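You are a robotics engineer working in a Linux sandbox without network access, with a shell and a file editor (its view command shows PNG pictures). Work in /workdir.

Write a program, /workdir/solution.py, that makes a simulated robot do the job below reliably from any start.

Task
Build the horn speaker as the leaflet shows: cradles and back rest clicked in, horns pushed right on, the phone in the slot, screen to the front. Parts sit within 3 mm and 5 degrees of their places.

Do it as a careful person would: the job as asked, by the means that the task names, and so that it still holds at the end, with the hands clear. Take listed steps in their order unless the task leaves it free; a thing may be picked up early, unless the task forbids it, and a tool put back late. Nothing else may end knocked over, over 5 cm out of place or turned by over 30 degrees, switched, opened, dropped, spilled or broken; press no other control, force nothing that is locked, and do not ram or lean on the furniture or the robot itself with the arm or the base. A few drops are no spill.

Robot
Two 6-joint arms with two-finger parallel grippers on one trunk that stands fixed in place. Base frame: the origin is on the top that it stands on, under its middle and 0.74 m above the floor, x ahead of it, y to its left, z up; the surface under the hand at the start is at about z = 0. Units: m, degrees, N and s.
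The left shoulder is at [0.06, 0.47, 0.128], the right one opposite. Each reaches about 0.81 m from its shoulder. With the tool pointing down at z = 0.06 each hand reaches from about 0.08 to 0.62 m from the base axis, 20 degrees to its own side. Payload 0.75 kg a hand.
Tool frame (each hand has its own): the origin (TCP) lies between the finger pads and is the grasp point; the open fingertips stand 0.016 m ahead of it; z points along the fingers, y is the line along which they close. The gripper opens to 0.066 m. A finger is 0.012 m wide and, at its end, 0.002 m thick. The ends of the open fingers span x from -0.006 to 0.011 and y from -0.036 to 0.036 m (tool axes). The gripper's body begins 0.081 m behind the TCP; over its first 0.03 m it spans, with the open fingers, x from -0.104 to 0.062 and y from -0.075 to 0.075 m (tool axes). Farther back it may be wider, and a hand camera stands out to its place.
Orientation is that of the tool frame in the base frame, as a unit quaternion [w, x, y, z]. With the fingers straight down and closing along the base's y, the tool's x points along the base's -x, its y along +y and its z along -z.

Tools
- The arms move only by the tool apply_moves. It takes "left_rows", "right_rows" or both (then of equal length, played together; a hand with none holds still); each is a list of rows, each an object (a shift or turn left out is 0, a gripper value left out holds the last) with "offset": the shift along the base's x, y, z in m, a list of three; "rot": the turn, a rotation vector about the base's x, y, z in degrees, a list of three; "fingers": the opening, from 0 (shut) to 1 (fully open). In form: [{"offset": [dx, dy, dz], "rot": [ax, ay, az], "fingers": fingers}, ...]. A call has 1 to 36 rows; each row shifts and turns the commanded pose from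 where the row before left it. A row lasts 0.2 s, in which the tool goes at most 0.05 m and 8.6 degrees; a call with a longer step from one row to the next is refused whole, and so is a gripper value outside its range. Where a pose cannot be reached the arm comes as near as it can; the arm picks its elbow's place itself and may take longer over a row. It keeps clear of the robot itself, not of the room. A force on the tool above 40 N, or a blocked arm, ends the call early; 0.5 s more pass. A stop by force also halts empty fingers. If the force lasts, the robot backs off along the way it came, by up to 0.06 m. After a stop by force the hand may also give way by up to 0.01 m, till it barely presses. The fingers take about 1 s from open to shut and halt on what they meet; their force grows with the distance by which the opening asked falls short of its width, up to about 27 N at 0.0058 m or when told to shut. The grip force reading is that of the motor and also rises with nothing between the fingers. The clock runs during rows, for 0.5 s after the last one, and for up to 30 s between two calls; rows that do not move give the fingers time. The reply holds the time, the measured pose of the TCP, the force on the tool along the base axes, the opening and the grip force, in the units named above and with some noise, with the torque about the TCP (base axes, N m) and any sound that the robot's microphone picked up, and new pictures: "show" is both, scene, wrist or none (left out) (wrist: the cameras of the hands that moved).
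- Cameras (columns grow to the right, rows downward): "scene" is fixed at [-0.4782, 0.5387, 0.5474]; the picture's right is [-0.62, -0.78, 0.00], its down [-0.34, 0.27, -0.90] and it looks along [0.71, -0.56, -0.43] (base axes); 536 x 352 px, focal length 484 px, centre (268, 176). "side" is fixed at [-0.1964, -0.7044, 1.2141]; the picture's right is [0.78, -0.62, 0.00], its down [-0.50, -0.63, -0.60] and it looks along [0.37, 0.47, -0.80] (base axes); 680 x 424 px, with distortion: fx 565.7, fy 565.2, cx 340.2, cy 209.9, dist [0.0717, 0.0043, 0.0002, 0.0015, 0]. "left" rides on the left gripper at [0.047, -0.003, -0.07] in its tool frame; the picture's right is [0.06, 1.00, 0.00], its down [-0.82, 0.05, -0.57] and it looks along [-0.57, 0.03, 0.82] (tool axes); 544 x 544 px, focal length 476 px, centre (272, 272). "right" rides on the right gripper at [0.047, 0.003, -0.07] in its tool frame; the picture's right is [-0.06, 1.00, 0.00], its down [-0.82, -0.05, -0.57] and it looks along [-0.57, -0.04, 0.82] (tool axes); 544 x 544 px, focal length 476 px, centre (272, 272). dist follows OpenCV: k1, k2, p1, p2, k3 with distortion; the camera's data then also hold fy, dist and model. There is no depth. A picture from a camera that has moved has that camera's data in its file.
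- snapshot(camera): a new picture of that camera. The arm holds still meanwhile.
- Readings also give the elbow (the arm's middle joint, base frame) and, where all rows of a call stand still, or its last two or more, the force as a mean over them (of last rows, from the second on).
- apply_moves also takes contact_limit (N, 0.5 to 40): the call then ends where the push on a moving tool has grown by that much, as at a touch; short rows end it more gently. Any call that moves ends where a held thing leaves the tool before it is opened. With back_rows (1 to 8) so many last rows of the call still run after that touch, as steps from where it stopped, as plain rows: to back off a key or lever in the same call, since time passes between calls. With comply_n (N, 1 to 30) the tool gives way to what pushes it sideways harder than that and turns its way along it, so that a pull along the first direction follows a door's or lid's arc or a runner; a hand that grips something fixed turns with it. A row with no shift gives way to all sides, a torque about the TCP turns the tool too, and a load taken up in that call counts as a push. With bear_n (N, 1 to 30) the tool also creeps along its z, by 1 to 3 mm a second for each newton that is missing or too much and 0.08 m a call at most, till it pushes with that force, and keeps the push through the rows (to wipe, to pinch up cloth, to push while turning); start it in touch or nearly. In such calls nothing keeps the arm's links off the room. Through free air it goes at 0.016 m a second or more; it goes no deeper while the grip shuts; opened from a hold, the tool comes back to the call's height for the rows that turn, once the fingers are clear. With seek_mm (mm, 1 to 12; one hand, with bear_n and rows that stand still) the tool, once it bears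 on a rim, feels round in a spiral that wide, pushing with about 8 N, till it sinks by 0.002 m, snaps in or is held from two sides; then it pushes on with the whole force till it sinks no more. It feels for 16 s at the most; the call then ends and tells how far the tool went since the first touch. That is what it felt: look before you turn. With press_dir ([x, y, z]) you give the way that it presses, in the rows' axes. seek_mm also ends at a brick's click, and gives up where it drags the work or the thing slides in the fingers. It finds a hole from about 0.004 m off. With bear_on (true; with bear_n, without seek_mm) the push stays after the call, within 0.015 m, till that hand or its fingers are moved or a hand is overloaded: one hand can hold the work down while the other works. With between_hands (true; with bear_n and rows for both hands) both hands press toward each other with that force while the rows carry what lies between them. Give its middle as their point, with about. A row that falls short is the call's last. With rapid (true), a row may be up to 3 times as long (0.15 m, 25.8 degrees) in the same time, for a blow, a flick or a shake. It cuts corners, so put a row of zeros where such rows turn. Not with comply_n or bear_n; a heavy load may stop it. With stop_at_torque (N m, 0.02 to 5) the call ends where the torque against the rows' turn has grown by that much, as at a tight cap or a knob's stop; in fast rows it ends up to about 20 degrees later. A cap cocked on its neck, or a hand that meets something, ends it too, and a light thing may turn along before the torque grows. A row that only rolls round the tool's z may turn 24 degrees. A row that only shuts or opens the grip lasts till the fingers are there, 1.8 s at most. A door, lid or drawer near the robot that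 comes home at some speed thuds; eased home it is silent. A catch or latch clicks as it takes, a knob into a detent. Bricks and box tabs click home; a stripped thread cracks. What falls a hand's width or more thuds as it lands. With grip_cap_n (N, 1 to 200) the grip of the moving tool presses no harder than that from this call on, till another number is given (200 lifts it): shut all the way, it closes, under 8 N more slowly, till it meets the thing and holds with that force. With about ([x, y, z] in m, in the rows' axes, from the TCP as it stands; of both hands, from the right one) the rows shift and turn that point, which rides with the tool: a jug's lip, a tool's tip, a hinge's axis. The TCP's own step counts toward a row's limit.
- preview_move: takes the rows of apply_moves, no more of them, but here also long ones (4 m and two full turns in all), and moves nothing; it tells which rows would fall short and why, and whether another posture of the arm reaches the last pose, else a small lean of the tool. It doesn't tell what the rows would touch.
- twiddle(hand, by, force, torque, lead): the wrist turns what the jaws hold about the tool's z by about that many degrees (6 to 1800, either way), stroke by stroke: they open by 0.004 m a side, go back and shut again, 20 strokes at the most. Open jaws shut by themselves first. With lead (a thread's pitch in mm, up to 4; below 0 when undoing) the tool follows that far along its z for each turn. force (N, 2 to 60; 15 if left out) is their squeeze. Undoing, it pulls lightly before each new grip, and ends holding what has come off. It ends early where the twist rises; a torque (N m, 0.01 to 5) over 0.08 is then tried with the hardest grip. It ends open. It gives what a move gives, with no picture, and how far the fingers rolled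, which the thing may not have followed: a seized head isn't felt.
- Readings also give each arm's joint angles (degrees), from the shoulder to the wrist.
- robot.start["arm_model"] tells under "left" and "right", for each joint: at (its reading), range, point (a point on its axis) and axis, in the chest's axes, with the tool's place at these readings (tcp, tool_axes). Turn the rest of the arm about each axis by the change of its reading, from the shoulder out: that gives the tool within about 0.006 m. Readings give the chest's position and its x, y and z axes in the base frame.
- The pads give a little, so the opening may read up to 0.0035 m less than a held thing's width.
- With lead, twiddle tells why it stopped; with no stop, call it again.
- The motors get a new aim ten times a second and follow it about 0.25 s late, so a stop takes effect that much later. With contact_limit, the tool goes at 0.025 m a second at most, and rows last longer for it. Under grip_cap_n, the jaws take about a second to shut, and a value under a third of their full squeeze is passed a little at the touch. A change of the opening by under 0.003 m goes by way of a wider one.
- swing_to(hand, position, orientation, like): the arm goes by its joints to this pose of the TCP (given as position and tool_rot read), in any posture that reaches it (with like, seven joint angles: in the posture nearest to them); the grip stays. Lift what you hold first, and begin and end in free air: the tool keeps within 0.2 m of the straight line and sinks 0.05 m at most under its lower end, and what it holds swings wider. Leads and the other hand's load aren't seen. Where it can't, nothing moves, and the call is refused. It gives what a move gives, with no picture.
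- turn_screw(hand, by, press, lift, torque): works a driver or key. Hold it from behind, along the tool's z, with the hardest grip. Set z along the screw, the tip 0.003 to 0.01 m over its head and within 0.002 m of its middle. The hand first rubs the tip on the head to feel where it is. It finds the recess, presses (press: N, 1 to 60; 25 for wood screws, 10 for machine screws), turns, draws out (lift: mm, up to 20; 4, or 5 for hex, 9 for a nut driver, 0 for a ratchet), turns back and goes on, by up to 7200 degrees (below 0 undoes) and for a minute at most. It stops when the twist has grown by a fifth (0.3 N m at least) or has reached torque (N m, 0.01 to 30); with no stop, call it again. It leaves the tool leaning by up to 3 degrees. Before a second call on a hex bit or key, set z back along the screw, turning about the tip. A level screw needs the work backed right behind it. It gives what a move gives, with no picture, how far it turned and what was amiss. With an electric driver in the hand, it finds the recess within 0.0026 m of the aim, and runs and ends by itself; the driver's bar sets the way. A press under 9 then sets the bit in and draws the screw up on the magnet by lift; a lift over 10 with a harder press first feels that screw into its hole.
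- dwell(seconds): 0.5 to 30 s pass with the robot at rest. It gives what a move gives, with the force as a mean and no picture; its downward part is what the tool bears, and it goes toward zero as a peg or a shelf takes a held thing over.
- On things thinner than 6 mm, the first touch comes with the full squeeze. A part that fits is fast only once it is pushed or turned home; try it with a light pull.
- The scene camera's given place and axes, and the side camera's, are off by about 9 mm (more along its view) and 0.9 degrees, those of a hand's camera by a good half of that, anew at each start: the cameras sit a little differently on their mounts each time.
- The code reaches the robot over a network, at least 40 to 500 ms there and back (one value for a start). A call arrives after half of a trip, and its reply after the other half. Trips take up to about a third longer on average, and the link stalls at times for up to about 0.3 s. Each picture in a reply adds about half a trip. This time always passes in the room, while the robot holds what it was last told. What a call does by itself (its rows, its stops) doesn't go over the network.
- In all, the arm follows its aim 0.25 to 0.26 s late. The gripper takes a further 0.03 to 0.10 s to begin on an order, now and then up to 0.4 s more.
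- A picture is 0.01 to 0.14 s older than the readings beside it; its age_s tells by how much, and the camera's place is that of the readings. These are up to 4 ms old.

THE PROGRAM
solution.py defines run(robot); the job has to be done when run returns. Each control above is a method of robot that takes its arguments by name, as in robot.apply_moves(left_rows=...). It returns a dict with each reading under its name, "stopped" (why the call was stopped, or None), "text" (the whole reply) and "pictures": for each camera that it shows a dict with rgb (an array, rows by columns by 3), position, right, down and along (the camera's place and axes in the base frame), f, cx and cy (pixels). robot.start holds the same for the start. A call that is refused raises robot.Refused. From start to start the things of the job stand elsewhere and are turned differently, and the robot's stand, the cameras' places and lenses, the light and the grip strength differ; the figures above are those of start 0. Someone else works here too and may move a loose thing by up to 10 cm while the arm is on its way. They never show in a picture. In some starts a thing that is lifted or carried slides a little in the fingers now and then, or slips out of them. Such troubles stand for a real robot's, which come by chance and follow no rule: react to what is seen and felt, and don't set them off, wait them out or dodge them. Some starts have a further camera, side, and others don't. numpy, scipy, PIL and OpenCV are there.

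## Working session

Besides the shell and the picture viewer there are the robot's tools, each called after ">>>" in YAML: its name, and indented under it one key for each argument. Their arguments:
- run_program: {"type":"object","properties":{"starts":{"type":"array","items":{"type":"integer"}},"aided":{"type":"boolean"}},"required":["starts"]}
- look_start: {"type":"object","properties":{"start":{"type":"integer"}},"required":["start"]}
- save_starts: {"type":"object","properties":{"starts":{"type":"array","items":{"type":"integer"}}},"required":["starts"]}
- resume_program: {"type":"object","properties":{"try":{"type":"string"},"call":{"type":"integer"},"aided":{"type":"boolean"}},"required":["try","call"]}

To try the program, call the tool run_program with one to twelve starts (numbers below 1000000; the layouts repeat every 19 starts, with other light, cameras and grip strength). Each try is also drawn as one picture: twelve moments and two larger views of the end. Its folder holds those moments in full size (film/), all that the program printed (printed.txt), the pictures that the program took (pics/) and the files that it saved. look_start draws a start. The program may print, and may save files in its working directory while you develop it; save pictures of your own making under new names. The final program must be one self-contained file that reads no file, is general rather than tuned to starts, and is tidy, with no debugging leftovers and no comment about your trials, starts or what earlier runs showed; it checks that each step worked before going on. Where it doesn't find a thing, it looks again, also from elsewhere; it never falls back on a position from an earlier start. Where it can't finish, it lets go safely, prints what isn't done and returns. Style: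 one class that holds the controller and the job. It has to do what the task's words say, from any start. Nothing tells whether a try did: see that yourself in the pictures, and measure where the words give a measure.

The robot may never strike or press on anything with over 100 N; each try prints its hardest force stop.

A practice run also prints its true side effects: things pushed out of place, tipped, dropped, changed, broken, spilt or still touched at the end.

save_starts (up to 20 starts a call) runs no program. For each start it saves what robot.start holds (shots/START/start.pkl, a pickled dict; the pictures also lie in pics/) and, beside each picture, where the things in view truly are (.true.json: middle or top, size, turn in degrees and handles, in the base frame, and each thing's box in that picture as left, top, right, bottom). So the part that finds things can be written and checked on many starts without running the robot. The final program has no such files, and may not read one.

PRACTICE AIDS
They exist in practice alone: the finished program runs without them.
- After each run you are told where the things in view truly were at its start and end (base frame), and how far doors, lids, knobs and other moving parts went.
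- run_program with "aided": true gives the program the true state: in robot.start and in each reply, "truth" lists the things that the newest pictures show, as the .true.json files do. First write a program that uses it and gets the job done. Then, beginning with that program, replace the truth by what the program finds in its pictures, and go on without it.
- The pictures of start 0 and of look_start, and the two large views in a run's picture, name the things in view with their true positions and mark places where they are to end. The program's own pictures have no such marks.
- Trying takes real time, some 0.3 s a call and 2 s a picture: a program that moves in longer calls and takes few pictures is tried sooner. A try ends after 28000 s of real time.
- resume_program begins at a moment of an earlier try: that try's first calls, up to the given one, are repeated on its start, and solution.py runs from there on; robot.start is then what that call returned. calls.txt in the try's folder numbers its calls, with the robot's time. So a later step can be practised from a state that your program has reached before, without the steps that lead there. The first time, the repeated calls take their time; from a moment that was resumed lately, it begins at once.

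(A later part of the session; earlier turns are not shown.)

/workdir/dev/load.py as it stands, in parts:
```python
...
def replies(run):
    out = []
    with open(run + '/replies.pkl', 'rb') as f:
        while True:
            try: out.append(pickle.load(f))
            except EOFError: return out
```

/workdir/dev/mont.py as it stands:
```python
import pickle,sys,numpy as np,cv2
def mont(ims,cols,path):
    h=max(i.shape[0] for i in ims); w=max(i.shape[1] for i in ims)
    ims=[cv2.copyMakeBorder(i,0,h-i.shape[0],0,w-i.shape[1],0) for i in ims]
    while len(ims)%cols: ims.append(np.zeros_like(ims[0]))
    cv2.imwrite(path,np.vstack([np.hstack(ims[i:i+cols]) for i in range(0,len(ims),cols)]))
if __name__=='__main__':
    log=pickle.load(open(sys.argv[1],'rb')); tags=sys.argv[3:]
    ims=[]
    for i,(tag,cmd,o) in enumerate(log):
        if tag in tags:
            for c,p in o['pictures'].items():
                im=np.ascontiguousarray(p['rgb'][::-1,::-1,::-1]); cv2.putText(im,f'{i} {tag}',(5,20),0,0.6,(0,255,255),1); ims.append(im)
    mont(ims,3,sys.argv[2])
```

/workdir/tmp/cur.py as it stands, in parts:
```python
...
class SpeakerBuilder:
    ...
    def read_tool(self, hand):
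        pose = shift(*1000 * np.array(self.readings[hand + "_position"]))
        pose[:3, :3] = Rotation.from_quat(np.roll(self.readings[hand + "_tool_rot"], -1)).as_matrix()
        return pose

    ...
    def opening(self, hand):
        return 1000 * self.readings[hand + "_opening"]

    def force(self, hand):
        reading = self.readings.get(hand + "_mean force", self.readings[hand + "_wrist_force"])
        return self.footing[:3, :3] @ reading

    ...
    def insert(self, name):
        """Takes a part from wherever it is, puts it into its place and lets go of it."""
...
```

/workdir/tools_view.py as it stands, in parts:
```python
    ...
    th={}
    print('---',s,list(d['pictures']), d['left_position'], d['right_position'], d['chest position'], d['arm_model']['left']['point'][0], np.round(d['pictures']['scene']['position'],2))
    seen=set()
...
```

```bash
cd /workdir; cat src/h_job.py dev/rec.py dev/t1.py dev/load.py
```

```text
    # --------------------------------------------------------------------------------------- job

    def place_for(self, name, near, parent="base"):
        """Where a part belongs, as the base or the duct now stands, turned as like to a pose as it may be."""
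        frame = self.at["base"]
        if parent == "duct":
            frame = self.pose_of("duct") @ inverse(inverse(frame) @ self.place_for("duct", self.pose_of("duct")))
        places = [frame @ PLACES[name] @ alike for alike in ALIKE[KIND[name]]]
        return min(places, key=lambda place: sizes(gap(place, near))[1])

    def error(self, name, parent="base"):
        """How far a part's middle is shifted, and the part turned, from its place."""
        pose, middle = self.pose_of(name), shift(*MODELS[KIND[name]].middle)
        return gap(self.place_for(name, pose, parent) @ middle, pose @ middle)

    def is_on(self, name):
        """Whether a part sits on the speaker, if not yet exactly in its place."""
        if name not in self.at:
            return False
        error = self.error(name)
        slack = {"horn": 16, "duct": 7, "phone": 7}.get(KIND[name], 4)
        return abs(error[0]) < 5 and abs(error[1]) < slack and abs(error[2]) < 3.5 and sizes(error)[1] < 10

    def fetch(self, name):
        """Gets a part into a hand so that it can go into its place from there. Gives its hold at that place."""
        route = self.choose_route(name)
        if route is None:
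            if self.holder(name):
                self.set_down(self.holder(name))
            self.at.pop(name, None)
            raise RuntimeError(f"the {name} can't be brought to its place as it lies")
        take, put, meeting = route
        self.note(name, take.hand, put.hand, "cost %.1f %.1f" % (take.cost, put.cost), *[x for h in (take, put) for x in (carry(inverse(h.grasp.grip), PINCH[:3, 3]), inverse(h.grasp.grip)[:3, 2], h.opening)])
        if not self.holder(name):
            self.park(OTHER[take.hand])
            self.pick(name, take)
        if meeting is not None:
            self.hand_over(name, put, meeting)
        return put

    def insert(self, name):
        """Takes a part from wherever it is, puts it into its place and lets go of it."""
        put = self.fetch(name)
        hand, kind, grasp = put.hand, KIND[name], self.arms[put.hand].grasp
        way = put.pose[:3, 0] if kind == "horn" else DOWN
        hover = shift(*-way * (DEPTHS[kind] + 16)) @ shift(-12 if kind == "phone" else 0) @ put.pose
        grasp.cost += 2.5  # a grasp that fails again and again is given up for another
        self.present(hand, hover, put.pose)
        place = self.place_for(name, put.pose, "duct" if kind == "phone" else "base")
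        holds = self.holds([place], [grasp], [hand])
        for hold in holds:
            self.check_room(name, hold)
        if not holds or not np.isfinite(holds[0].cost):
            raise RuntimeError(f"the {name} has slid too far in the fingers")
        if kind in TABS:
            went_in = self.plug(hand, place)
        elif kind == "horn":
            went_in = self.slide_on(hand, place)
        else:
            went_in = self.lower(hand, place, DEPTHS[kind], place[:3, 1 if kind == "duct" else 0])
        if not went_in:
            self.relax(hand)
            out = way @ (self.pose_of(name) - hover)[:3, 3]
            self.bring(hand, shift(*-way * out) @ self.pose_of(name), pace=4)
            raise RuntimeError(f"the {name} didn't go into its place")
        self.open_hand(hand, holds[0].opening)
        self.last_seen[name] = place[:3, 3]
        self.draw_back(hand)

    def mount(self, name):
        """Sees to it that a part sits on the speaker."""
        if name not in self.at and not self.holder(name):
            self.hunt(name)
        if not self.is_on(name):
            self.insert(name)
            found = self.measure([self.look(hand) for hand in HANDS], name)[name]
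            self.note("result", "%.2f" % found.share, self.error(name), "t %.0f" % self.readings["time_s"], "clicks", self.clicks)
            if not found.sure:
                del self.at[name]
            if not self.is_on(name):
                raise RuntimeError(f"the {name} doesn't sit in its place")
        self.placed.append(name)

    def outward(self, hand, parent="base"):
        """How far the horn on a hand's side is from being right on."""
        return SIDE[hand] * self.error(hand + " horn", parent)[1]

    def horns_home(self, within):
        offsets = [self.outward(hand, parent) for hand in HANDS for parent in ("base", "duct")]
        return np.abs([*offsets, self.error("duct")[1]]).max() < within

    def press_horns(self):
        """Takes a horn in each hand and pushes both right on at once, with the duct in the middle."""
        for hand in HANDS:
            self.park(hand)
        for hand in HANDS:
            name = hand + " horn"
            upright = inverse(self.at["base"] @ PLACES[name]) @ self.place_for(name, self.at[name])
            grasp = new_grasp(PINCH @ inverse(shift(25, 0, 6) @ pointing(0, 28)) @ upright, 50)
            hold = SimpleNamespace(hand=hand, grasp=grasp, opening=FULL_OPENING)
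            self.reach_for(name, hold, PLAY["horn"])
            self.take_hold(name, hold)
        beyond = dict.fromkeys(HANDS, 0.0)
        for attempt in range(7):
            self.measure([self.photograph(hand) for hand in HANDS])
            self.note("press", np.array([self.outward(h) for h in HANDS]), self.error("duct")[:3], *(self.force(h) for h in HANDS), self.clicks)
            if self.horns_home(0.9) or attempt == 6:
                break
            for hand in sorted(HANDS, key=self.outward, reverse=True):
                if abs(self.outward(hand)) > 0.5 or self.outward(hand, "duct") > 0.9:
                    lag = max(self.outward(hand), self.outward(hand, "duct"))
                    beyond[hand] = np.clip(beyond[hand] + 0.6 * lag * (attempt > 0), -2, 4)
                    place = self.place_for(hand + " horn", self.pose_of(hand + " horn"))
                    self.bring(hand, place @ shift(beyond[hand]), pace=2)
                    self.arms[hand].in_step[:] = False
        for hand in HANDS:
            self.open_hand(hand, FULL_OPENING)
        for hand in HANDS:
            self.draw_back(hand)

    def unlatched(self):
        return sum(KIND[name] in TABS for name in self.placed) - self.clicks

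    def click_home(self, hand, name, newtons):
        """Presses on the duct or the back rest with a fingertip, to latch tabs that a nudge has unlatched."""
        spot, yaw, lean = ((-17, 0, 91), 0, 30) if name == "duct" else ((38, 0, 139), -SIDE[hand] * 180, 20)
        spot = shift(*carry(self.at["base"], spot) + self.error(name)[:3])
        tool = spot @ pointing(yaw, lean) @ shift(-10.3, 0, -16)
        self.park(OTHER[hand])
        self.travel(hand, self.reachable(hand, tool @ shift(z=-55)), fingers=0)
        for height in (14, 8, 3):
            self.glide(hand, shift(z=height) @ tool, pace=4)
        for push in (2, newtons / 2, newtons):
            self.rub(hand, [], push, rest=8)
            self.note("click", hand, name, push, gap(tool, self.tool(hand))[:3], self.force(hand), self.clicks)
            if self.unlatched() <= 0:
                break
        self.glide(hand, shift(z=8) @ self.tool(hand), pace=8)
        self.draw_back(hand)
        self.note("off", self.clicks)

    def inspect(self):
        """Measures the speaker from all sides, and strikes off the parts that are no longer on it."""
        views = []
        for hand in HANDS:
            self.park(OTHER[hand])
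            views += [self.look_at(hand, (0, 0, 65), -SIDE[hand] * yaw, 20, 220, subject=self.placed)
                      for yaw in (130, 50)]
        views = [view for view in views if view]
        for name, found in self.measure(views).items():
            if name in self.placed and not found.sure:
                self.placed.remove(name)
                if self.measure(views, name, doubt=spread(3, 3))[name].sure:
                    self.placed.append(name)
                else:
                    del self.at[name]
        self.placed = [name for name in self.placed if self.is_on(name)]
        self.note("inspect", self.clicks, *("\n      %s %s" % (n, self.error(n)) for n in self.placed))

    def make_fast(self):
        """Pushes the horns right on and latches the tabs again, where that is needed."""
        self.inspect()
        if not {"duct", "left horn", "right horn"} <= set(self.placed):
            return
        for within in (1.5, 1.9, 2.2):
            if not self.horns_home(within):
                self.press_horns()
                self.inspect()
        for attempt in range(12):
            if self.unlatched() > 0:
                name = "back rest" if attempt % 3 == 2 and "back rest" in self.placed else "duct"
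                self.click_home(HANDS[(attempt + 1) % 2], name, 6 + attempt / 2)

    def faults(self):
        """What isn't done, in words."""
        faults = [f"the {name} isn't mounted" for name in PLACES if name not in self.placed]
        faults += [f"the {name} isn't quite in its place" for name in self.placed
                   if (np.array(sizes(self.error(name))) > (2.7, 4.5)).any()]
        return faults + ["a tab isn't clicked in"] * (self.unlatched() > 0)

    def recover(self):
        """Gets empty hands out of the work after a mishap."""
        for hand, arm in self.arms.items():
            if arm.part in self.placed:
                self.open_hand(hand, FULL_OPENING)
            obstacles = {**self.things(), **self.arm_solids(OTHER[hand])}
            if not arm.part and self.clearance(self.arm_solids(hand), obstacles) < 15:
                self.draw_back(hand)

    def persist(self, step, *arguments, attempts=3):
        for attempt in range(attempts):
            try:
                if attempt:
                    self.recover()
                return step(*arguments)
            except RuntimeError as trouble:
                if attempt == attempts - 1:
                    raise
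                print(f"Trying again: {trouble}.")

    def build(self):
        self.persist(self.take_stock)
        for _ in range(3):
            for name in PLACES:
                if name not in self.placed:
                    self.persist(self.mount, name, attempts=10)
                if name in ("right horn", "phone"):
                    self.persist(self.make_fast)
            self.persist(self.inspect)
            if not self.faults():
                break

    def finish(self, hand):
        """Leaves a hand empty and clear of the work."""
        if self.arms[hand].part:
            self.set_down(hand)
        self.park(hand)

    def work(self):
        for step, *arguments in ((self.build,), *((self.persist, self.finish, hand) for hand in HANDS)):
            try:
                step(*arguments)
            except RuntimeError as trouble:
                print(f"Giving up: {trouble}.")
        faults = self.faults()
        print("Not done: " + "; ".join(faults) + "." if faults else "The horn speaker is built.")


def run(robot):
    SpeakerBuilder(robot).work()


# ======== dev only ========
import pickle, time, os, copy
np.set_printoptions(suppress=True, linewidth=170, precision=2)
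class Recorder:
    def __init__(s, robot):
        s.r = robot; s.start = robot.start; s.Refused = robot.Refused; s.n = 0
        s.f = open('replies.pkl', 'wb'); pickle.dump(('start', {}, robot.start), s.f)
    def __getattr__(s, name):
        def call(**kw):
            o = getattr(s.r, name)(**kw); s.n += 1
            pickle.dump((name, kw, o), s.f); s.f.flush()
            return o
        return call
def overlay(b, view, poses=None, names=None, scale=1):
    im = cv2.resize(np.clip(view.image[:, :, ::-1], 0, 255).astype(np.uint8), None, fx=scale, fy=scale, interpolation=cv2.INTER_CUBIC)
    sc = b.scene(view, poses); E = visible_edges(view, sc, names or [n for n in sc if n in KIND and n != 'stand'])
    off, w = match_edges(view, E, 2)
    for p, o, ww in zip(E.pixels, off, w):
        cv2.circle(im, tuple(np.round(((p + .5) * scale - .5) * 8).astype(int)), 6, (0, 255, 0) if ww > 0 and abs(o) < 1 else (0, 0, 255), -1, cv2.LINE_AA, 3)
    return np.ascontiguousarray(im[::-1, ::-1])
def dump(b, path, **extra):
    pickle.dump(({k: v for k, v in b.__dict__.items() if k != 'robot'}, extra), open(path, 'wb'))
def checkpoint(b, label, **extra):
    dump(b, f'ck_{label}.pkl', n=b.robot.n, **extra); print('checkpoint', label, 'call', b.robot.n)
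def restore(cls, robot, path):
    d, extra = pickle.load(open(path, 'rb'))
    b = cls.__new__(cls); b.__dict__.update(d); b.robot = Recorder(robot); b.robot.n = extra['n']; b.readings = robot.start

    return b, extra
def truth_pose(b, name):
    t = [t for t in b.robot.start['truth'] if name in t['name']][0]
    bs = [t for t in b.robot.start['truth'] if 'speaker base' in t['name']][0]['centre']
    c = 1000 * (np.array(t['centre']) - [bs[0], bs[1], 0])
    return shift(*c) @ turn(z=t['yaw'] + 90)
def save_views(b, views, label):
    for i, v in enumerate(views): cv2.imwrite(f'{label}_{i}.png', overlay(b, v, scale=2))
class Dev(SpeakerBuilder):
    tries = 0
    def ck(b, label):
        b.tries += 1; b.label = '%02d_' % b.tries + label.replace(' ', '_'); b.shots = 0
        checkpoint(b, b.label); print('   cpu %.0f' % time.process_time(), 't %.0f' % b.readings['time_s'])
    def measure(b, views, name=None, **kw):
        found = super().measure(views, name, **kw)
        if name and getattr(b, 'label', None) and (b.shots < 2 or not found[name].sure):
            b.shots += 1
            for i, v in enumerate(views): cv2.imwrite(f'm{b.label}_{b.robot.n}_{i}.jpg', overlay(b, v, {name: found[name].pose}, scale=1.5))
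        return found
    def play(b, hand, rows, **kw):
        super().play(hand, rows, **kw)
        if b.readings['stopped'] and 'as much as was asked' not in b.readings['stopped']: print('   STOP', b.robot.n, b.readings['stopped'][:150])
        h = b.readings.get('heard')
        if h and h.replace('snap', '').replace('pop', '').strip(', '): print('   HEARD', b.robot.n, h)
    def mount(b, name):
        b.ck(name); super().mount(name)
    def make_fast(b):
        b.ck('fast'); super().make_fast()
    def finish(b, hand):
        if hand == 'left': b.ck('end')
        super().finish(hand)
def run(robot):
    Dev(Recorder(robot)).work()
"""Load a dumped controller state with the current sources."""
import sys, glob, pickle, types, os
sys.path.insert(0, '/workdir/dev')
from mont import mont
_src = ''.join(open(f).read() for f in sorted(glob.glob('/workdir/src/[a-z]_*.py'))) + open('/workdir/dev/rec.py').read()
open('/workdir/tmp/cur.py', 'w').write(_src)
sys.path.insert(0, '/workdir/tmp')
from cur import *
import cur
def load(path):
    d, extra = pickle.load(open(path, 'rb'))
    b = SpeakerBuilder.__new__(SpeakerBuilder); b.__dict__.update(d)
    for v in extra.get('views', []): v.image = v.image.astype(np.float32)
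    return b, extra
def replies(run):
    out = []
    with open(run + '/replies.pkl', 'rb') as f:
        while True:
            try: out.append(pickle.load(f))
            except EOFError: return out
```

```bash
cd /workdir; cut -c1-220 runs/029_start1/printed.txt; ls runs/029_start1 | head -100
```

```text
   stock left cradle 0.87 [ 0.1   0.21 -0.12  0.13 -0.05 -0.16]
   stock right cradle 0.89 [-0.07  0.11 -0.02  0.21  0.06  0.01]
   stock left horn 0.73 [ 0.07  0.1   0.07  0.13 -0.1   0.01]
   stock right horn 0.88 [ 0.09 -0.09  0.1  -0.16 -0.15  0.07]
   stock back rest 0.15 [-0.48 -0.12 -0.01 -0.08  0.16 -0.1 ]
   stock phone 0.79 [-0.1  -0.05 -0.03 -0.04  0.07  0.05]
   found duct [ -4.   150.15  35.02] [-0. -0.  1.] 0.92 3.50 3579
   found back rest [102.31  34.46  24.78] [0.84 0.49 0.25] 0.73 2.33 1274
checkpoint 01_left_cradle call 26
   cpu 37 t 68
   left cradle right right cost 1.4 1.9 [-0.  0. 17.] [ 0.17  0.   -0.98] 26.0 [-0.  0. 17.] [ 0.17  0.   -0.98] 20.0
   pick 0.92 121 [ 0.21 -0.59  0.02 -0.39 -0.33  0.11]
   present 0.81 433 [ 0.    0.51 -0.13 -0.12  0.19 -0.21] [0.88 0.65 0.98]
   above [-4.14 -2.13  5.6 ]
   touch [-2.42 -3.29  1.08] [1.13 6.41 0.08]
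   touch [-2.07 -0.97 -4.64] [0.18 0.02 1.53]
   push [ 0.06 -0.26 -6.84] [ 1.73 -2.25  0.63] [ 1.14 -6.69 -0.42]
   upright [-0.51  0.22 -0.34  0.52 -0.28  0.52] [ 0.92 -5.93  2.14] 1
   result 0.93 [ 0.04  0.07 -0.04 -0.08 -0.23  0.29] t 187 clicks 1
checkpoint 02_right_cradle call 64
   cpu 47 t 187
   right cradle right right cost 0.3 0.4 [ 0.  0. 17.] [ 0.  0. -1.] 20.0 [ 0.  0. 17.] [ 0.  0. -1.] 20.0
   pick 0.91 102 [ 0.62  0.21 -0.02  0.01 -0.18 -0.03]
   present 0.82 413 [ 0.4  -0.45 -0.26 -0.08  0.18 -0.01] [0.8  0.86 0.92]
   above [-3.08  0.32  1.82]
   touch [-3.13  0.04 -4.38] [0.02 0.58 1.08]
   push [-1.78  0.23 -4.63] [0.8  1.55 4.  ] [-0.02 -6.55  0.34]
   push [ 0.22  0.53 -4.72] [1.84 0.02 1.11] [-0.24 -6.2  -0.01]
   upright [-0.16  0.04  0.23  0.36 -0.19 -0.17] [ 2.41 -1.49  5.14] 2
   result 0.96 [ 0.13 -0.    0.03  0.17  0.05  0.22] t 274 clicks 2
checkpoint 03_duct call 98
   cpu 55 t 274
   duct left left cost 0.4 0.1 [ 0.  0. -2.] [ 0.  0. -1.] 64.0 [ 0.  0. -2.] [ 0.  0. -1.] 64.0
   pick 0.61 155 [ -5.46 -13.05  -0.43   0.15  -0.88  -1.21]
Trying again: the duct has been moved.
checkpoint 04_duct call 101
   cpu 58 t 287
   duct left left cost 0.4 0.1 [ 0.  0. -2.] [ 0.  0. -1.] 64.0 [ 0.  0. -2.] [ 0.  0. -1.] 64.0
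   pick 0.53 146 [-0.14 -0.03  0.18 -0.14  0.19 -0.07]
   present 0.41 582 [0. 0. 0. 0. 0. 0.] [0.74 0.62 0.9 ]
Trying again: it can't be made out how the duct sits in the fingers.
checkpoint 05_duct call 117
   cpu 72 t 330
   duct left right cost 0.0 7.0 [ 1.07  0.25 -1.06] [-0. -0. -1.] 0 [  0. -57.   0.] [ 0.    0.64 -0.77] 58.0
   meet 0.30 215 [ 3.56 -3.17  1.11  1.89  0.91  0.44]
Trying again: it can't be made out how the duct sits in the fingers.
checkpoint 06_duct call 124
   cpu 76 t 368
   duct left right cost 0.0 7.0 [ 1.07  0.25 -1.06] [-0. -0. -1.] 0 [  0. -57.   0.] [ 0.    0.64 -0.77] 58.0
   meet 0.26 181 [ 1.78 -1.43  1.9  -3.   -0.63 -0.16]
Trying again: it can't be made out how the duct sits in the fingers.
checkpoint 07_duct call 130
   cpu 80 t 386
   duct left right cost 0.0 7.0 [ 1.07  0.25 -1.06] [-0. -0. -1.] 0 [  0. -57.   0.] [ 0.    0.64 -0.77] 58.0
   meet 0.31 222 [ 2.35  0.26  0.81 -0.65  0.53  0.87]
Trying again: it can't be made out how the duct sits in the fingers.
checkpoint 08_duct call 136
   cpu 85 t 406
   duct left right cost 0.0 7.0 [ 1.07  0.25 -1.06] [-0. -0. -1.] 0 [  0. -57.   0.] [ 0.    0.64 -0.77] 58.0
   meet 0.30 211 [ 1.66  0.98  0.41 -1.36  0.18  0.52]
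Trying again: it can't be made out how the duct sits in the fingers.
checkpoint 09_duct call 142
   cpu 91 t 426
   duct left right cost 0.0 7.0 [ 1.07  0.25 -1.06] [-0. -0. -1.] 0 [  0. -57.   0.] [ 0.    0.64 -0.77] 58.0
   meet 0.26 189 [ 1.56 -0.58 -2.27 -0.55 -0.04  0.27]
Trying again: it can't be made out how the duct sits in the fingers.
checkpoint 10_duct call 148
   cpu 94 t 445
   duct left right cost 0.0 7.0 [ 1.07  0.25 -1.06] [-0. -0. -1.] 0 [  0. -57.   0.] [ 0.    0.64 -0.77] 58.0
   meet 0.28 201 [ 0.8   0.51 -0.12 -1.06  0.24  0.54]
Trying again: it can't be made out how the duct sits in the fingers.
checkpoint 11_duct call 154
   cpu 98 t 464
   duct left right cost 0.0 7.0 [ 1.07  0.25 -1.06] [-0. -0. -1.] 0 [  0. -57.   0.] [ 0.    0.64 -0.77] 58.0
   meet 0.27 188 [ 0.85  0.34  2.74 -3.96 -0.55  0.14]
Trying again: it can't be made out how the duct sits in the fingers.
checkpoint 12_duct call 160
   cpu 102 t 483
   duct left right cost 0.0 7.0 [ 1.07  0.25 -1.06] [-0. -0. -1.] 0 [  0. -57.   0.] [ 0.    0.64 -0.77] 58.0
   meet 0.26 190 [ 0.84  1.99  0.43 -0.48  0.08  0.44]
Giving up: it can't be made out how the duct sits in the fingers.
checkpoint 13_end call 165
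   cpu 106 t 498
Trying again: there is no room to lay the duct down.
checkpoint 14_end call 166
   cpu 106 t 503
Trying again: there is no room to lay the duct down.
checkpoint 15_end call 166
   cpu 106 t 503
Giving up: there is no room to lay the duct down.
Not done: the duct isn't mounted; the left horn isn't mounted; the right horn isn't mounted; the back rest isn't mounted; the phone isn't mounted.
calls.txt
ck_01_left_cradle.pkl
ck_02_right_cradle.pkl
ck_03_duct.pkl
ck_04_duct.pkl
ck_05_duct.pkl
ck_06_duct.pkl
ck_07_duct.pkl
ck_08_duct.pkl
ck_09_duct.pkl
ck_10_duct.pkl
ck_11_duct.pkl
ck_12_duct.pkl
ck_13_end.pkl
ck_14_end.pkl
ck_15_end.pkl
film
film.png
m01_left_cradle_28_0.jpg
m01_left_cradle_44_0.jpg
m01_left_cradle_44_1.jpg
m01_left_cradle_44_2.jpg
m02_right_cradle_67_0.jpg
m02_right_cradle_81_0.jpg
m02_right_cradle_81_1.jpg
m02_right_cradle_81_2.jpg
m03_duct_101_0.jpg
m04_duct_103_0.jpg
m04_duct_117_0.jpg
m04_duct_117_1.jpg
m04_duct_117_2.jpg
m05_duct_123_0.jpg
m05_duct_123_1.jpg
m06_duct_129_0.jpg
m06_duct_129_1.jpg
m07_duct_135_0.jpg
m07_duct_135_1.jpg
m08_duct_141_0.jpg
m08_duct_141_1.jpg
m09_duct_147_0.jpg
m09_duct_147_1.jpg
m10_duct_153_0.jpg
m10_duct_153_1.jpg
m11_duct_159_0.jpg
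m11_duct_159_1.jpg
m12_duct_165_0.jpg
m12_duct_165_1.jpg
pics
printed.txt
replies.pkl
solution.py
```

```bash
cd /workdir; cut -c1-200 runs/029_start15/printed.txt | head -120; cat tmp/m.py
```

```text
   stock left cradle 0.86 [ 0.09  0.17 -0.18  0.14 -0.02 -0.14]
   stock right cradle 0.82 [-0.23  0.17 -0.03  0.28  0.21  0.03]
   stock left horn 0.73 [ 0.06  0.09  0.1   0.11 -0.07  0.04]
   stock right horn 0.82 [ 0.13 -0.04  0.04  0.02 -0.19  0.09]
   stock back rest 0.05 [ 0.12 -0.14 -0.01  0.07  0.03  0.21]
   stock phone 0.72 [ 0.07 -0.16 -0.05 -0.18  0.02  0.52]
   found duct [ 55.04 161.13  35.03] [0. 0. 1.] 0.88 3.83 4374
   found back rest [124.35  64.06  32.9 ] [ 1.    0.01 -0.  ] 0.88 4.07 1765
checkpoint 01_left_cradle call 26
   cpu 37 t 65
   left cradle right right cost 0.4 0.4 [ 0.  0. 17.] [ 0.  0. -1.] 20.0 [ 0.  0. 17.] [ 0.  0. -1.] 20.0
   pick 0.75 85 [ 0.25  0.42 -1.09  0.55 -0.03  0.04]
   present 0.78 416 [-0.26 -1.46 -1.23  0.17 -0.15  0.1 ] [0.89 0.84 0.95]
   above [-3.55  0.63  1.39]
   touch [-2.97  0.03 -4.51] [0.19 0.15 0.96]
   push [ 0.36 -0.32 -4.96] [1.39 1.16 1.82] [ 0.01 -6.92 -0.16]
   upright [-0.67 -0.63  0.12 -0.03  0.04 -0.28] [ 0.52 -3.94  3.46] 1
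   result 0.92 [ 0.08  0.07  0.05  0.19 -0.04 -0.09] t 164 clicks 1
checkpoint 02_right_cradle call 58
   cpu 46 t 164
   right cradle right right cost 0.3 0.4 [ 0.  0. 17.] [ 0.  0. -1.] 20.0 [ 0.  0. 17.] [ 0.  0. -1.] 20.0
   pick 0.88 98 [ 1.06  0.4  -0.47  0.3  -0.69 -0.33]
   present 0.78 421 [ 0.03 -0.35 -0.53 -0.05  0.25 -0.  ] [0.83 0.82 0.98]
   above [-2.87  1.68  1.43]
   touch [-3.21  0.58 -4.21] [-0.07  0.43  0.9 ]
   push [-1.32  0.45 -4.71] [0.82 0.28 1.89] [ 0.12 -6.7  -0.53]
   push [ 0.13  0.1  -5.96] [ 1.71 -0.96  2.96] [ 0.12 -6.59 -0.41]
   upright [-0.25 -0.19  0.06  0.19 -0.15 -0.19] [ 2.02 -1.68  4.42] 2
   result 0.94 [0.09 0.06 0.1  0.24 0.05 0.01] t 246 clicks 2
checkpoint 03_duct call 91
   cpu 54 t 246
   duct left left cost 0.4 0.1 [ 0. -0. -2.] [ 0. -0. -1.] 64.0 [ 0. -0. -2.] [ 0. -0. -1.] 64.0
   pick 0.99 265 [ 0.08 -0.06  0.32  0.17 -0.41 -0.01]
   present 0.81 1208 [-0.84 -0.09 18.12 -0.66 -0.41 -0.75] [0.08 0.09 0.06]
   above [ 1.22 -0.07 34.    0.    0.17  0.09]
   slide [ 1.19  0.48 26.46 -0.07 -0.24  0.15] [-0.02  1.1   0.8 ] True 2
   slide [ 1.37 -0.75 25.47 -0.32 -0.16  0.08] [-1.5  -0.03  1.1 ] True 2
   glance [ 1.19  0.97 26.13 -0.71 -0.19  0.03]
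   slide [ 0.65  2.62 27.07  0.02  0.05 -0.  ] [-0.36  3.19  0.2 ] True 1
   glance [ 0.98  2.69 26.98  0.03  0.04  0.06]
   slide [ 0.82  3.17 28.01  0.76  0.12  0.18] [-1.27  3.88 -2.1 ] True 2
   glance [ 0.82  3.79 27.51 -0.29  0.31  0.19]
   feel [ 2.07 -3.8  23.24 -1.91 -0.01  0.09] [ 0.24 -0.98  2.08] 2
   slide [ 1.29 -2.21 22.7  -1.27  0.31  0.08] [ 0.92 -1.08  1.5 ] True 2
   glance [ 1.26 -4.07 22.63 -4.15  0.31  0.17]
   slide [ 1.99 -3.29 23.22 -3.42  0.23  0.13] [-0.11  0.3   0.8 ] True 2
   glance [ 1.64 -1.19 24.32 -2.57  0.42  0.02]
   slide [ 3.13 -2.04 23.11 -2.09  0.26 -0.01] [-0.13  1.5  -0.2 ] True 1
   glance [ 2.12 -0.49 25.2  -2.57  0.43 -0.18]
   slide [ 2.82 -2.17 24.5  -1.76  0.27 -0.23] [ 0.06  2.3  -0.1 ] True 1
   glance [ 2.51  0.62 25.58 -1.57  0.07 -0.  ]
   slide [ 2.62  0.82 26.32 -0.75  0.07  0.04] [-1.06  3.08  1.2 ] True 1
   glance [ 2.82  0.56 26.23 -0.65  0.05  0.07]
   slide [ 3.03  0.87 25.81 -0.09 -0.34 -0.14] [-0.15  3.   -0.6 ] True 1
   glance [ 2.46  1.   27.3   0.48 -0.13 -0.04]
   feel [ 2.79 -4.76 24.23 -1.05 -0.37  0.08] [ 1.2  -3.28  4.86] 2
   slide [ 2.53 -2.25 20.83 -0.41 -0.52 -0.08] [ 0.13 -1.4   2.7 ] True 2
   slide [ 2.44 -0.6  20.46 -0.08 -0.37  0.01] [-1.88  4.47 -1.9 ] True 1
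   glance [ 2.33 -0.75 22.66 -4.76 -0.13  0.13]
   slide [ 3.19 -0.75 20.65 -3.14  0.01  0.16] [-0.23  1.6  -1.4 ] True 1
   slide [ 4.41  1.3  21.81 -1.67 -0.15  0.08] [ 0.05  2.5  -1.1 ] True 1
   glance [ 4.36  0.82 22.75 -3.89  0.06  0.15]
   slide [ 4.45  0.66 22.1  -2.83 -0.03  0.17] [-0.24  2.5  -1.  ] True 1
   glance [ 4.43  1.24 24.11 -3.05  0.08  0.17]
   slide [ 4.29  1.8  24.21 -1.74  0.05  0.26] [-1.58  4.47 -1.8 ] True 1
   glance [ 3.97  1.75 25.08 -1.42  0.03  0.41]
Trying again: the duct didn't go into its place.
checkpoint 04_duct call 160
   cpu 93 t 399
   duct left left cost 0.0 3.1 [-0.16 -0.81 15.81] [-0.    0.27 -0.96] 0 [-0.16 -0.81 15.81] [-0.    0.27 -0.96] 64.0
   present 0.77 1121 [-2.25  0.35  1.63  0.01 -0.38  0.3 ] [0.13 0.09 0.1 ]
   above [-2.13 -0.34 32.32  0.11  0.05 -0.04]
   slide [-1.98 -0.11 27.08 -0.15  0.   -0.24] [ 0.54 -2.09 -0.6 ] False 1
   slide [-2.07 -0.08 23.78 -0.23  0.11 -0.36] [-0.72  0.99 -1.5 ] True 1
   slide [-2.12  1.92 23.02  0.34  0.17 -0.28] [-0.39  4.89 -1.3 ] True 1
   glance [-1.97  1.68 23.06 -0.64  0.12 -0.11]
   slide [-2.58  2.99 23.91 -0.23  0.37 -0.17] [-0.98  4.58 -1.8 ] True 1
   glance [-1.61  2.73 26.14 -0.23  0.04 -0.09]
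   slide [-1.18  2.58 24.1   0.27  0.16  0.16] [-1.61  5.97 -1.7 ] True 1
   slide [-0.72  3.65 26.05  0.94  0.14  0.28] [-0.89  5.18 -2.8 ] True 1
   glance [-0.49  3.58 25.74  0.94  0.04  0.2 ]
   slide [ 0.29  0.45 23.37  0.3  -0.12  0.19] [-0.71  0.69 -0.3 ] True 1
   slide [ 0.04  2.05 23.31  0.7  -0.04  0.2 ] [-1.28  4.28 -1.4 ] True 1
   glance [ 0.07  0.89 23.11 -0.76 -0.01  0.2 ]
   slide [-0.29  1.96 24.25 -0.27  0.    0.1 ] [-1.    5.58 -2.3 ] True 1
   glance [-0.18  2.8  24.05 -0.02  0.15 -0.3 ]
   slide [ 0.37  2.73 22.77  0.23  0.05 -0.24] [-0.59  4.99 -1.7 ] True 1
   glance [-0.11  2.2  24.1  -0.5   0.26 -0.21]
   slide [ 0.35  2.35 22.84  0.32  0.15 -0.59] [-0.66  3.59 -1.  ] True 1
   glance [-1.14  2.52 24.22 -0.58  0.27 -0.6 ]
   slide [-0.97  1.87 22.68  0.07  0.25 -0.56] [ 0.99  0.62 -0.5 ] True 1
   slide [-1.    4.2  24.02  0.66  0.17 -0.59] [-1.01  5.88 -1.4 ] True 1
   glance [ 0.14  4.59 25.72  0.72  0.21 -0.71]
   slide [ 0.15  4.71 25.78  1.13  0.27 -0.64] [-1.39  5.18 -0.5 ] True 1
   glance [ 1.39  3.81 26.73  1.3   0.14 -0.76]
   slide [ 1.7   0.9  24.37  0.72  0.04 -0.6 ] [ 1.22 -1.08 -0.5 ] True 1
   slide [ 1.48  1.29 24.07  0.71  0.07 -0.75] [-1.59  5.17 -1.2 ] True 1
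   glance [-0.06 -0.21 23.33 -0.75  0.24 -0.62]
Trying again: the duct didn't go into its place.
checkpoint 05_duct call 209
   cpu 129 t 509
   duct left right cost 0.0 4.8 [ 1.39  1.55 18.97] [ 0.    0.38 -0.92] 0 [ 0. 57.  0.] [ 0.   -0.34 -0.94] 58.0
   meet 0.98 353 [ 0.65 -2.42  7.13  2.81  0.67  0.25]
   present 0.86 1271 [ 2.72 -1.24 -0.3   0.56  0.13 -0.22] [0.09 0.11 0.04]
   above [ 0.4  -0.44 31.95  0.18 -0.13 -0.19]
   slide [-0.07 -0.39 26.56  0.34  0.    0.  ] [-0.7   0.09  1.1 ] False 1
   slide [-0.07 -1.67 26.18  0.01 -0.03  0.24] [ 0.21 -0.3   0.7 ] True 2
   glance [ 0.31 -3.21 24.53 -0.58  0.21  0.28]
   slide [ 1.45  0.8  25.11  0.3  -0.14 -0.29] [-0.39 -0.71  0.5 ] True 2
   glance [ 0.45  0.05 25.57  0.09 -0.2  -0.31]
   slide [ 2.42  3.17 26.74  1.07 -0.68 -0.57] [-0.1  0.1  2.5] True 2
   glance [ 1.6   1.03 26.84  0.69 -0.64 -0.56]
   slide [-0.1   1.02 26.79  0.62 -0.45 -0.19] [0.49 0.61 0.4 ] True 2
   glance [-0.63  0.36 25.68  0.07  0.    0.08]
   slide [ 0.51  3.44 26.41  0.81 -0.25  0.03] [-1.21  0.48  1.3 ] True 2
   glance [ 0.37  1.15 26.49  0.31 -0.32 -0.09]
   slide [ 0.49  2.89 27.1   0.83 -0.22  0.26] [ 0.71 -0.39  1.2 ] True 2
   glance [ 0.22  4.26 26.55  0.78 -0.17  0.34]
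   slide [ 0.07  4.59 26.68  0.87  0.1   0.23] [ 0.23 -1.7  -0.5 ] True 1
   glance [ 0.69  4.96 25.73  0.22  0.26  0.06]
import sys,cv2; sys.path.insert(0,'/workdir/dev')
from mont import mont
size=int(sys.argv[1]); cols=int(sys.argv[2])
mont([cv2.resize(cv2.imread(f),(size,size),interpolation=cv2.INTER_AREA) for f in sys.argv[3:]],cols,'/workdir/tmp/v.png')
```

```bash
cd /workdir/runs/029_start1; python3 ../../tmp/m.py 500 3 m03_duct_101_0.jpg m04_duct_103_0.jpg m04_duct_117_0.jpg m04_duct_117_1.jpg m04_duct_117_2.jpg m05_duct_123_0.jpg; cp ../../tmp/v.png ../../tmp/v1.png; cd ../029_start15; ls m03* m04*; python3 ../../tmp/m.py 500 3 $(ls m03* | head -6); sed -n 88,112p calls.txt | cut -c1-200
```

```text
m03_duct_109_0.jpg
m03_duct_109_1.jpg
m03_duct_109_2.jpg
m03_duct_94_0.jpg
m04_duct_168_0.jpg
m04_duct_168_1.jpg
m04_duct_168_2.jpg
m04_duct_176_0.jpg
m04_duct_176_1.jpg
88 241.7 s apply_moves
89 244.0 s apply_moves
90 244.8 s apply_moves
91 245.9 s apply_moves
92 253.9 s apply_moves
93 259.0 s apply_moves
94 259.8 s apply_moves
95 261.8 s apply_moves
96 263.0 s apply_moves
97 263.9 s apply_moves
98 266.3 s apply_moves
99 267.1 s apply_moves
100 269.1 s apply_moves
101 271.3 s apply_moves
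102 275.7 s apply_moves
103 276.9 s apply_moves
104 280.8 s apply_moves
105 281.7 s apply_moves
106 290.1 s apply_moves
107 291.5 s apply_moves
108 292.3 s apply_moves
109 293.4 s apply_moves
110 299.0 s apply_moves
111 300.4 s apply_moves
112 301.5 s apply_moves
```

View /workdir/tmp/v1.png

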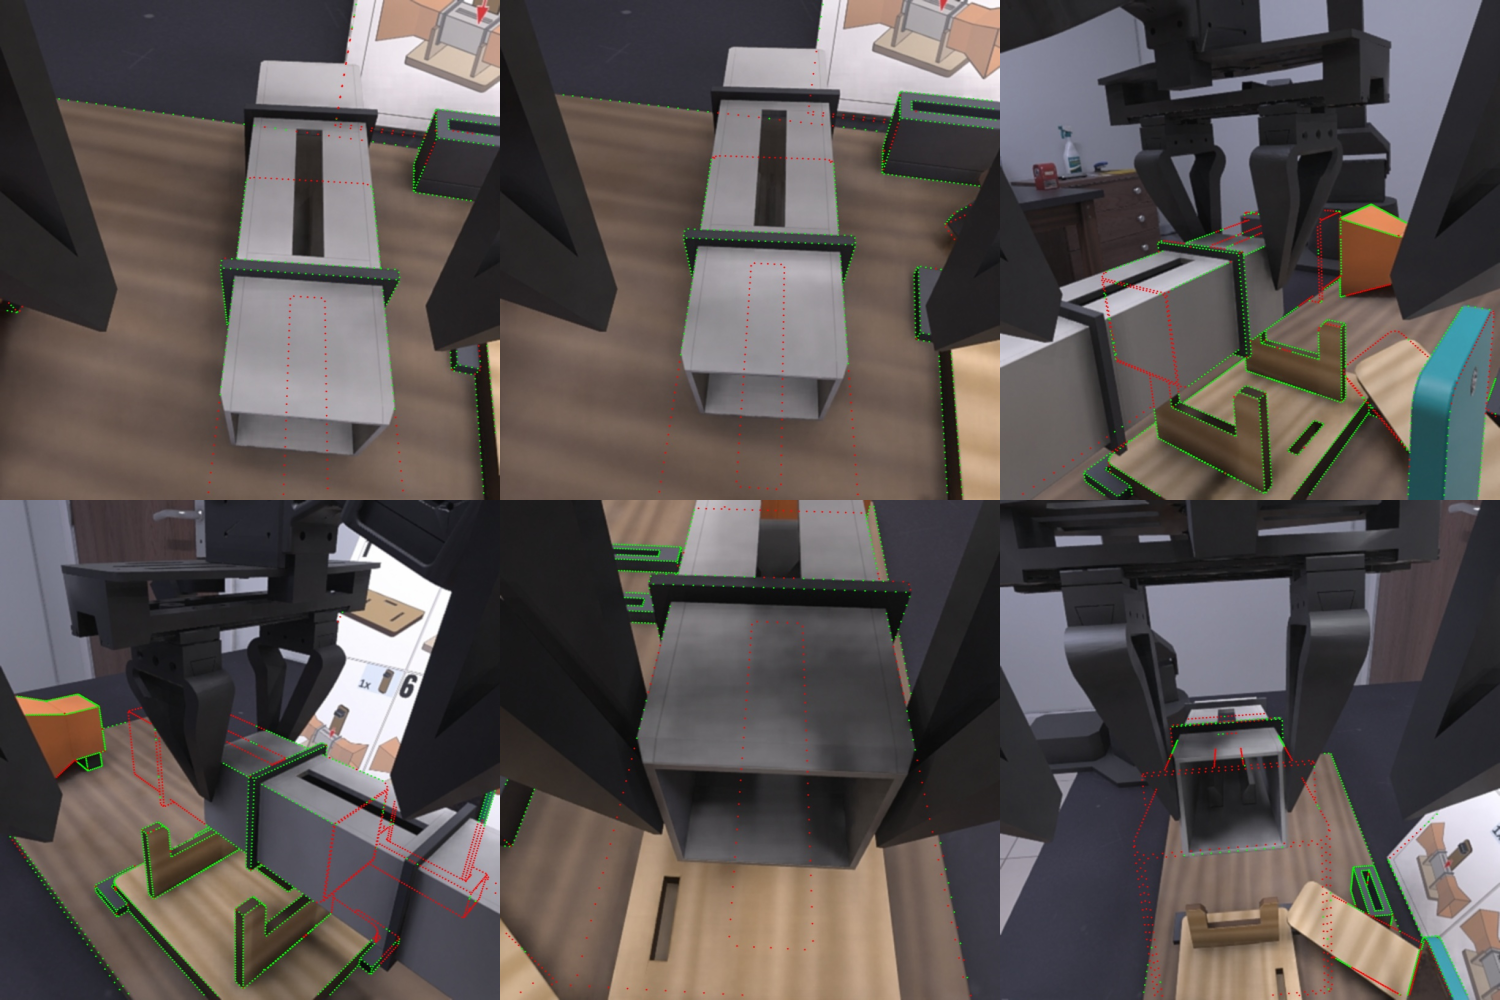

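View /workdir/tmp/v.png

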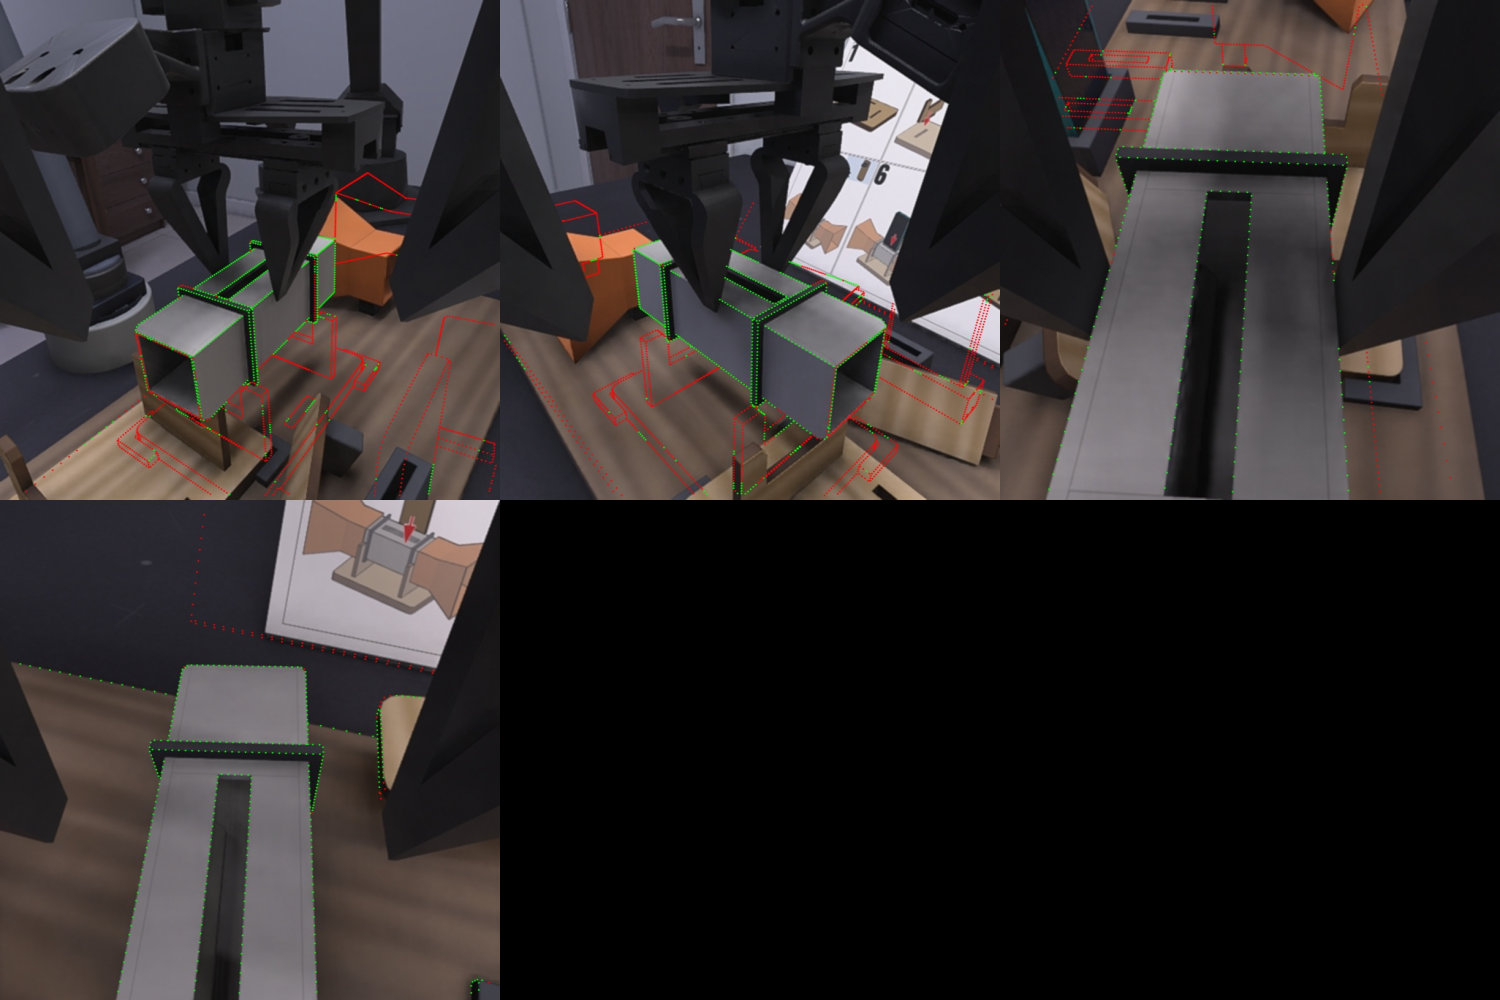

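```bash
cd /workdir; cat > tmp/q.py <<'EOF'
import sys; sys.path.insert(0,'/workdir/dev')
from load import *
R=replies(sys.argv[1]); a,b=int(sys.argv[2]),int(sys.argv[3])
for i in range(a,b+1):
    n,kw,o=R[i]
    h='left' if 'left_rows' in kw else 'right'
    rows=kw.get(h+'_rows',[])
    print(i,h,len(rows),{k:v for k,v in kw.items() if 'rows' not in k},np.array(o[h+'_position'])*1000,o[h+'_wrist_force'],'%.1f'%(o[h+'_opening']*1000),o.get(h+'_gripper_force'),o.get('heard'),o['stopped'])
EOF
python3 tmp/q.py runs/029_start15 92 103; python3 - <<'EOF'
import sys; sys.path.insert(0,'/workdir/dev')
from load import *
R=replies('/workdir/runs/029_start15')
for i in (100,101,102):
    rows=R[i][1]['left_rows'] if 'left_rows' in R[i][1] else R[i][1]['right_rows']
    p=np.array(R[i-1][2]['left_position'])*1000
    print(i)
    for r in rows:
        p=p+1000*np.array(r['offset']); print('   ',p, np.array(r.get('rot',[0,0,0])))
EOF
```

```text
92 right 21 {} [ 232.2 -359.4  256. ] [1.7, 1.7, 1.7] 19.9 0.1 None None
93 left 22 {} [240.6 167.  100.6] [-1.9, 1.6, -1.1] 66.0 0.0 None None
94 left 1 {'show': 'wrist'} [240.5 166.9 100.7] [-1.8, 2.2, -1.0] 66.0 0.3 None None
95 left 2 {} [240.8 166.6 100.9] [-1.0, 2.3, 0.1] 66.0 0.1 None None
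96 left 3 {} [240.  167.9  81.3] [-0.8, -0.9, 1.1] 66.0 0.1 None None
97 left 1 {} [240.7 167.6  81.6] [1.1, -3.2, 0.1] 66.0 0.1 None None
98 left 6 {'contact_limit': 10} [239.6 169.5  45.5] [0.5, -0.6, 1.8] 66.0 0.0 None None
99 left 1 {} [241.2 168.2  44.3] [-1.8, 2.1, 0.3] 66.0 0.1 None None
100 left 2 {} [242.2 167.8  44.3] [-2.3, 2.3, -0.3] 42.8 32.5 None None
101 left 8 {} [244.2 167.9  95.2] [0.0, -0.2, -1.6] 42.8 32.9 None None
102 left 18 {} [182.4  -0.7 141.1] [-1.2, 4.6, -1.8] 42.8 32.9 None None
103 left 3 {} [183.9  -0.4 122.1] [1.8, -4.3, -1.1] 42.8 32.9 None None
100
    [241.2 168.2  44.3] [0 0 0]
    [241.2 168.2  44.3] [0 0 0]
101
    [242.59 167.29  51.87] [-0.38 -0.25  0.03]
    [242.98 166.77  59.44] [-0.38 -0.25  0.03]
    [243.04 166.89  66.63] [ 0.01 -0.03  0.05]
    [243.09 167.01  73.82] [ 0.01 -0.03  0.05]
    [243.14 167.13  81.  ] [ 0.01 -0.03  0.05]
    [243.18 167.25  88.19] [ 0.01 -0.03  0.05]
    [243.22 167.37  95.37] [ 0.01 -0.03  0.05]
    [243.26 167.49 102.55] [ 0.01 -0.02  0.05]
102
    [240.99 156.34  90.1 ] [ 1.54  0.9  -6.41]
    [240.01 145.85  93.64] [ 0.14  0.18 -5.7 ]
    [238.65 135.44  97.09] [ 0.15  0.18 -5.7 ]
    [236.93 125.15 100.46] [ 0.15  0.18 -5.69]
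    [234.85 114.98 103.74] [ 0.15  0.18 -5.69]
    [232.41 104.94 106.94] [ 0.16  0.18 -5.69]
    [229.62  95.05 110.05] [ 0.16  0.18 -5.69]
    [226.48  85.33 113.07] [ 0.16  0.18 -5.69]
    [223.    75.78 116.  ] [ 0.17  0.18 -5.69]
    [219.19  66.41 118.84] [ 0.17  0.17 -5.69]
    [215.05  57.25 121.58] [ 0.17  0.17 -5.69]
    [210.58  48.29 124.23] [ 0.18  0.17 -5.69]
    [205.81  39.57 126.79] [ 0.18  0.17 -5.69]
    [200.73  31.07 129.26] [ 0.18  0.17 -5.69]
    [195.36  22.82 131.62] [ 0.19  0.17 -5.69]
    [189.7   14.83 133.89] [ 0.19  0.17 -5.69]
    [183.77   7.11 136.07] [ 0.19  0.17 -5.69]
    [177.56  -0.33 138.14] [ 0.19  0.17 -5.69]
```

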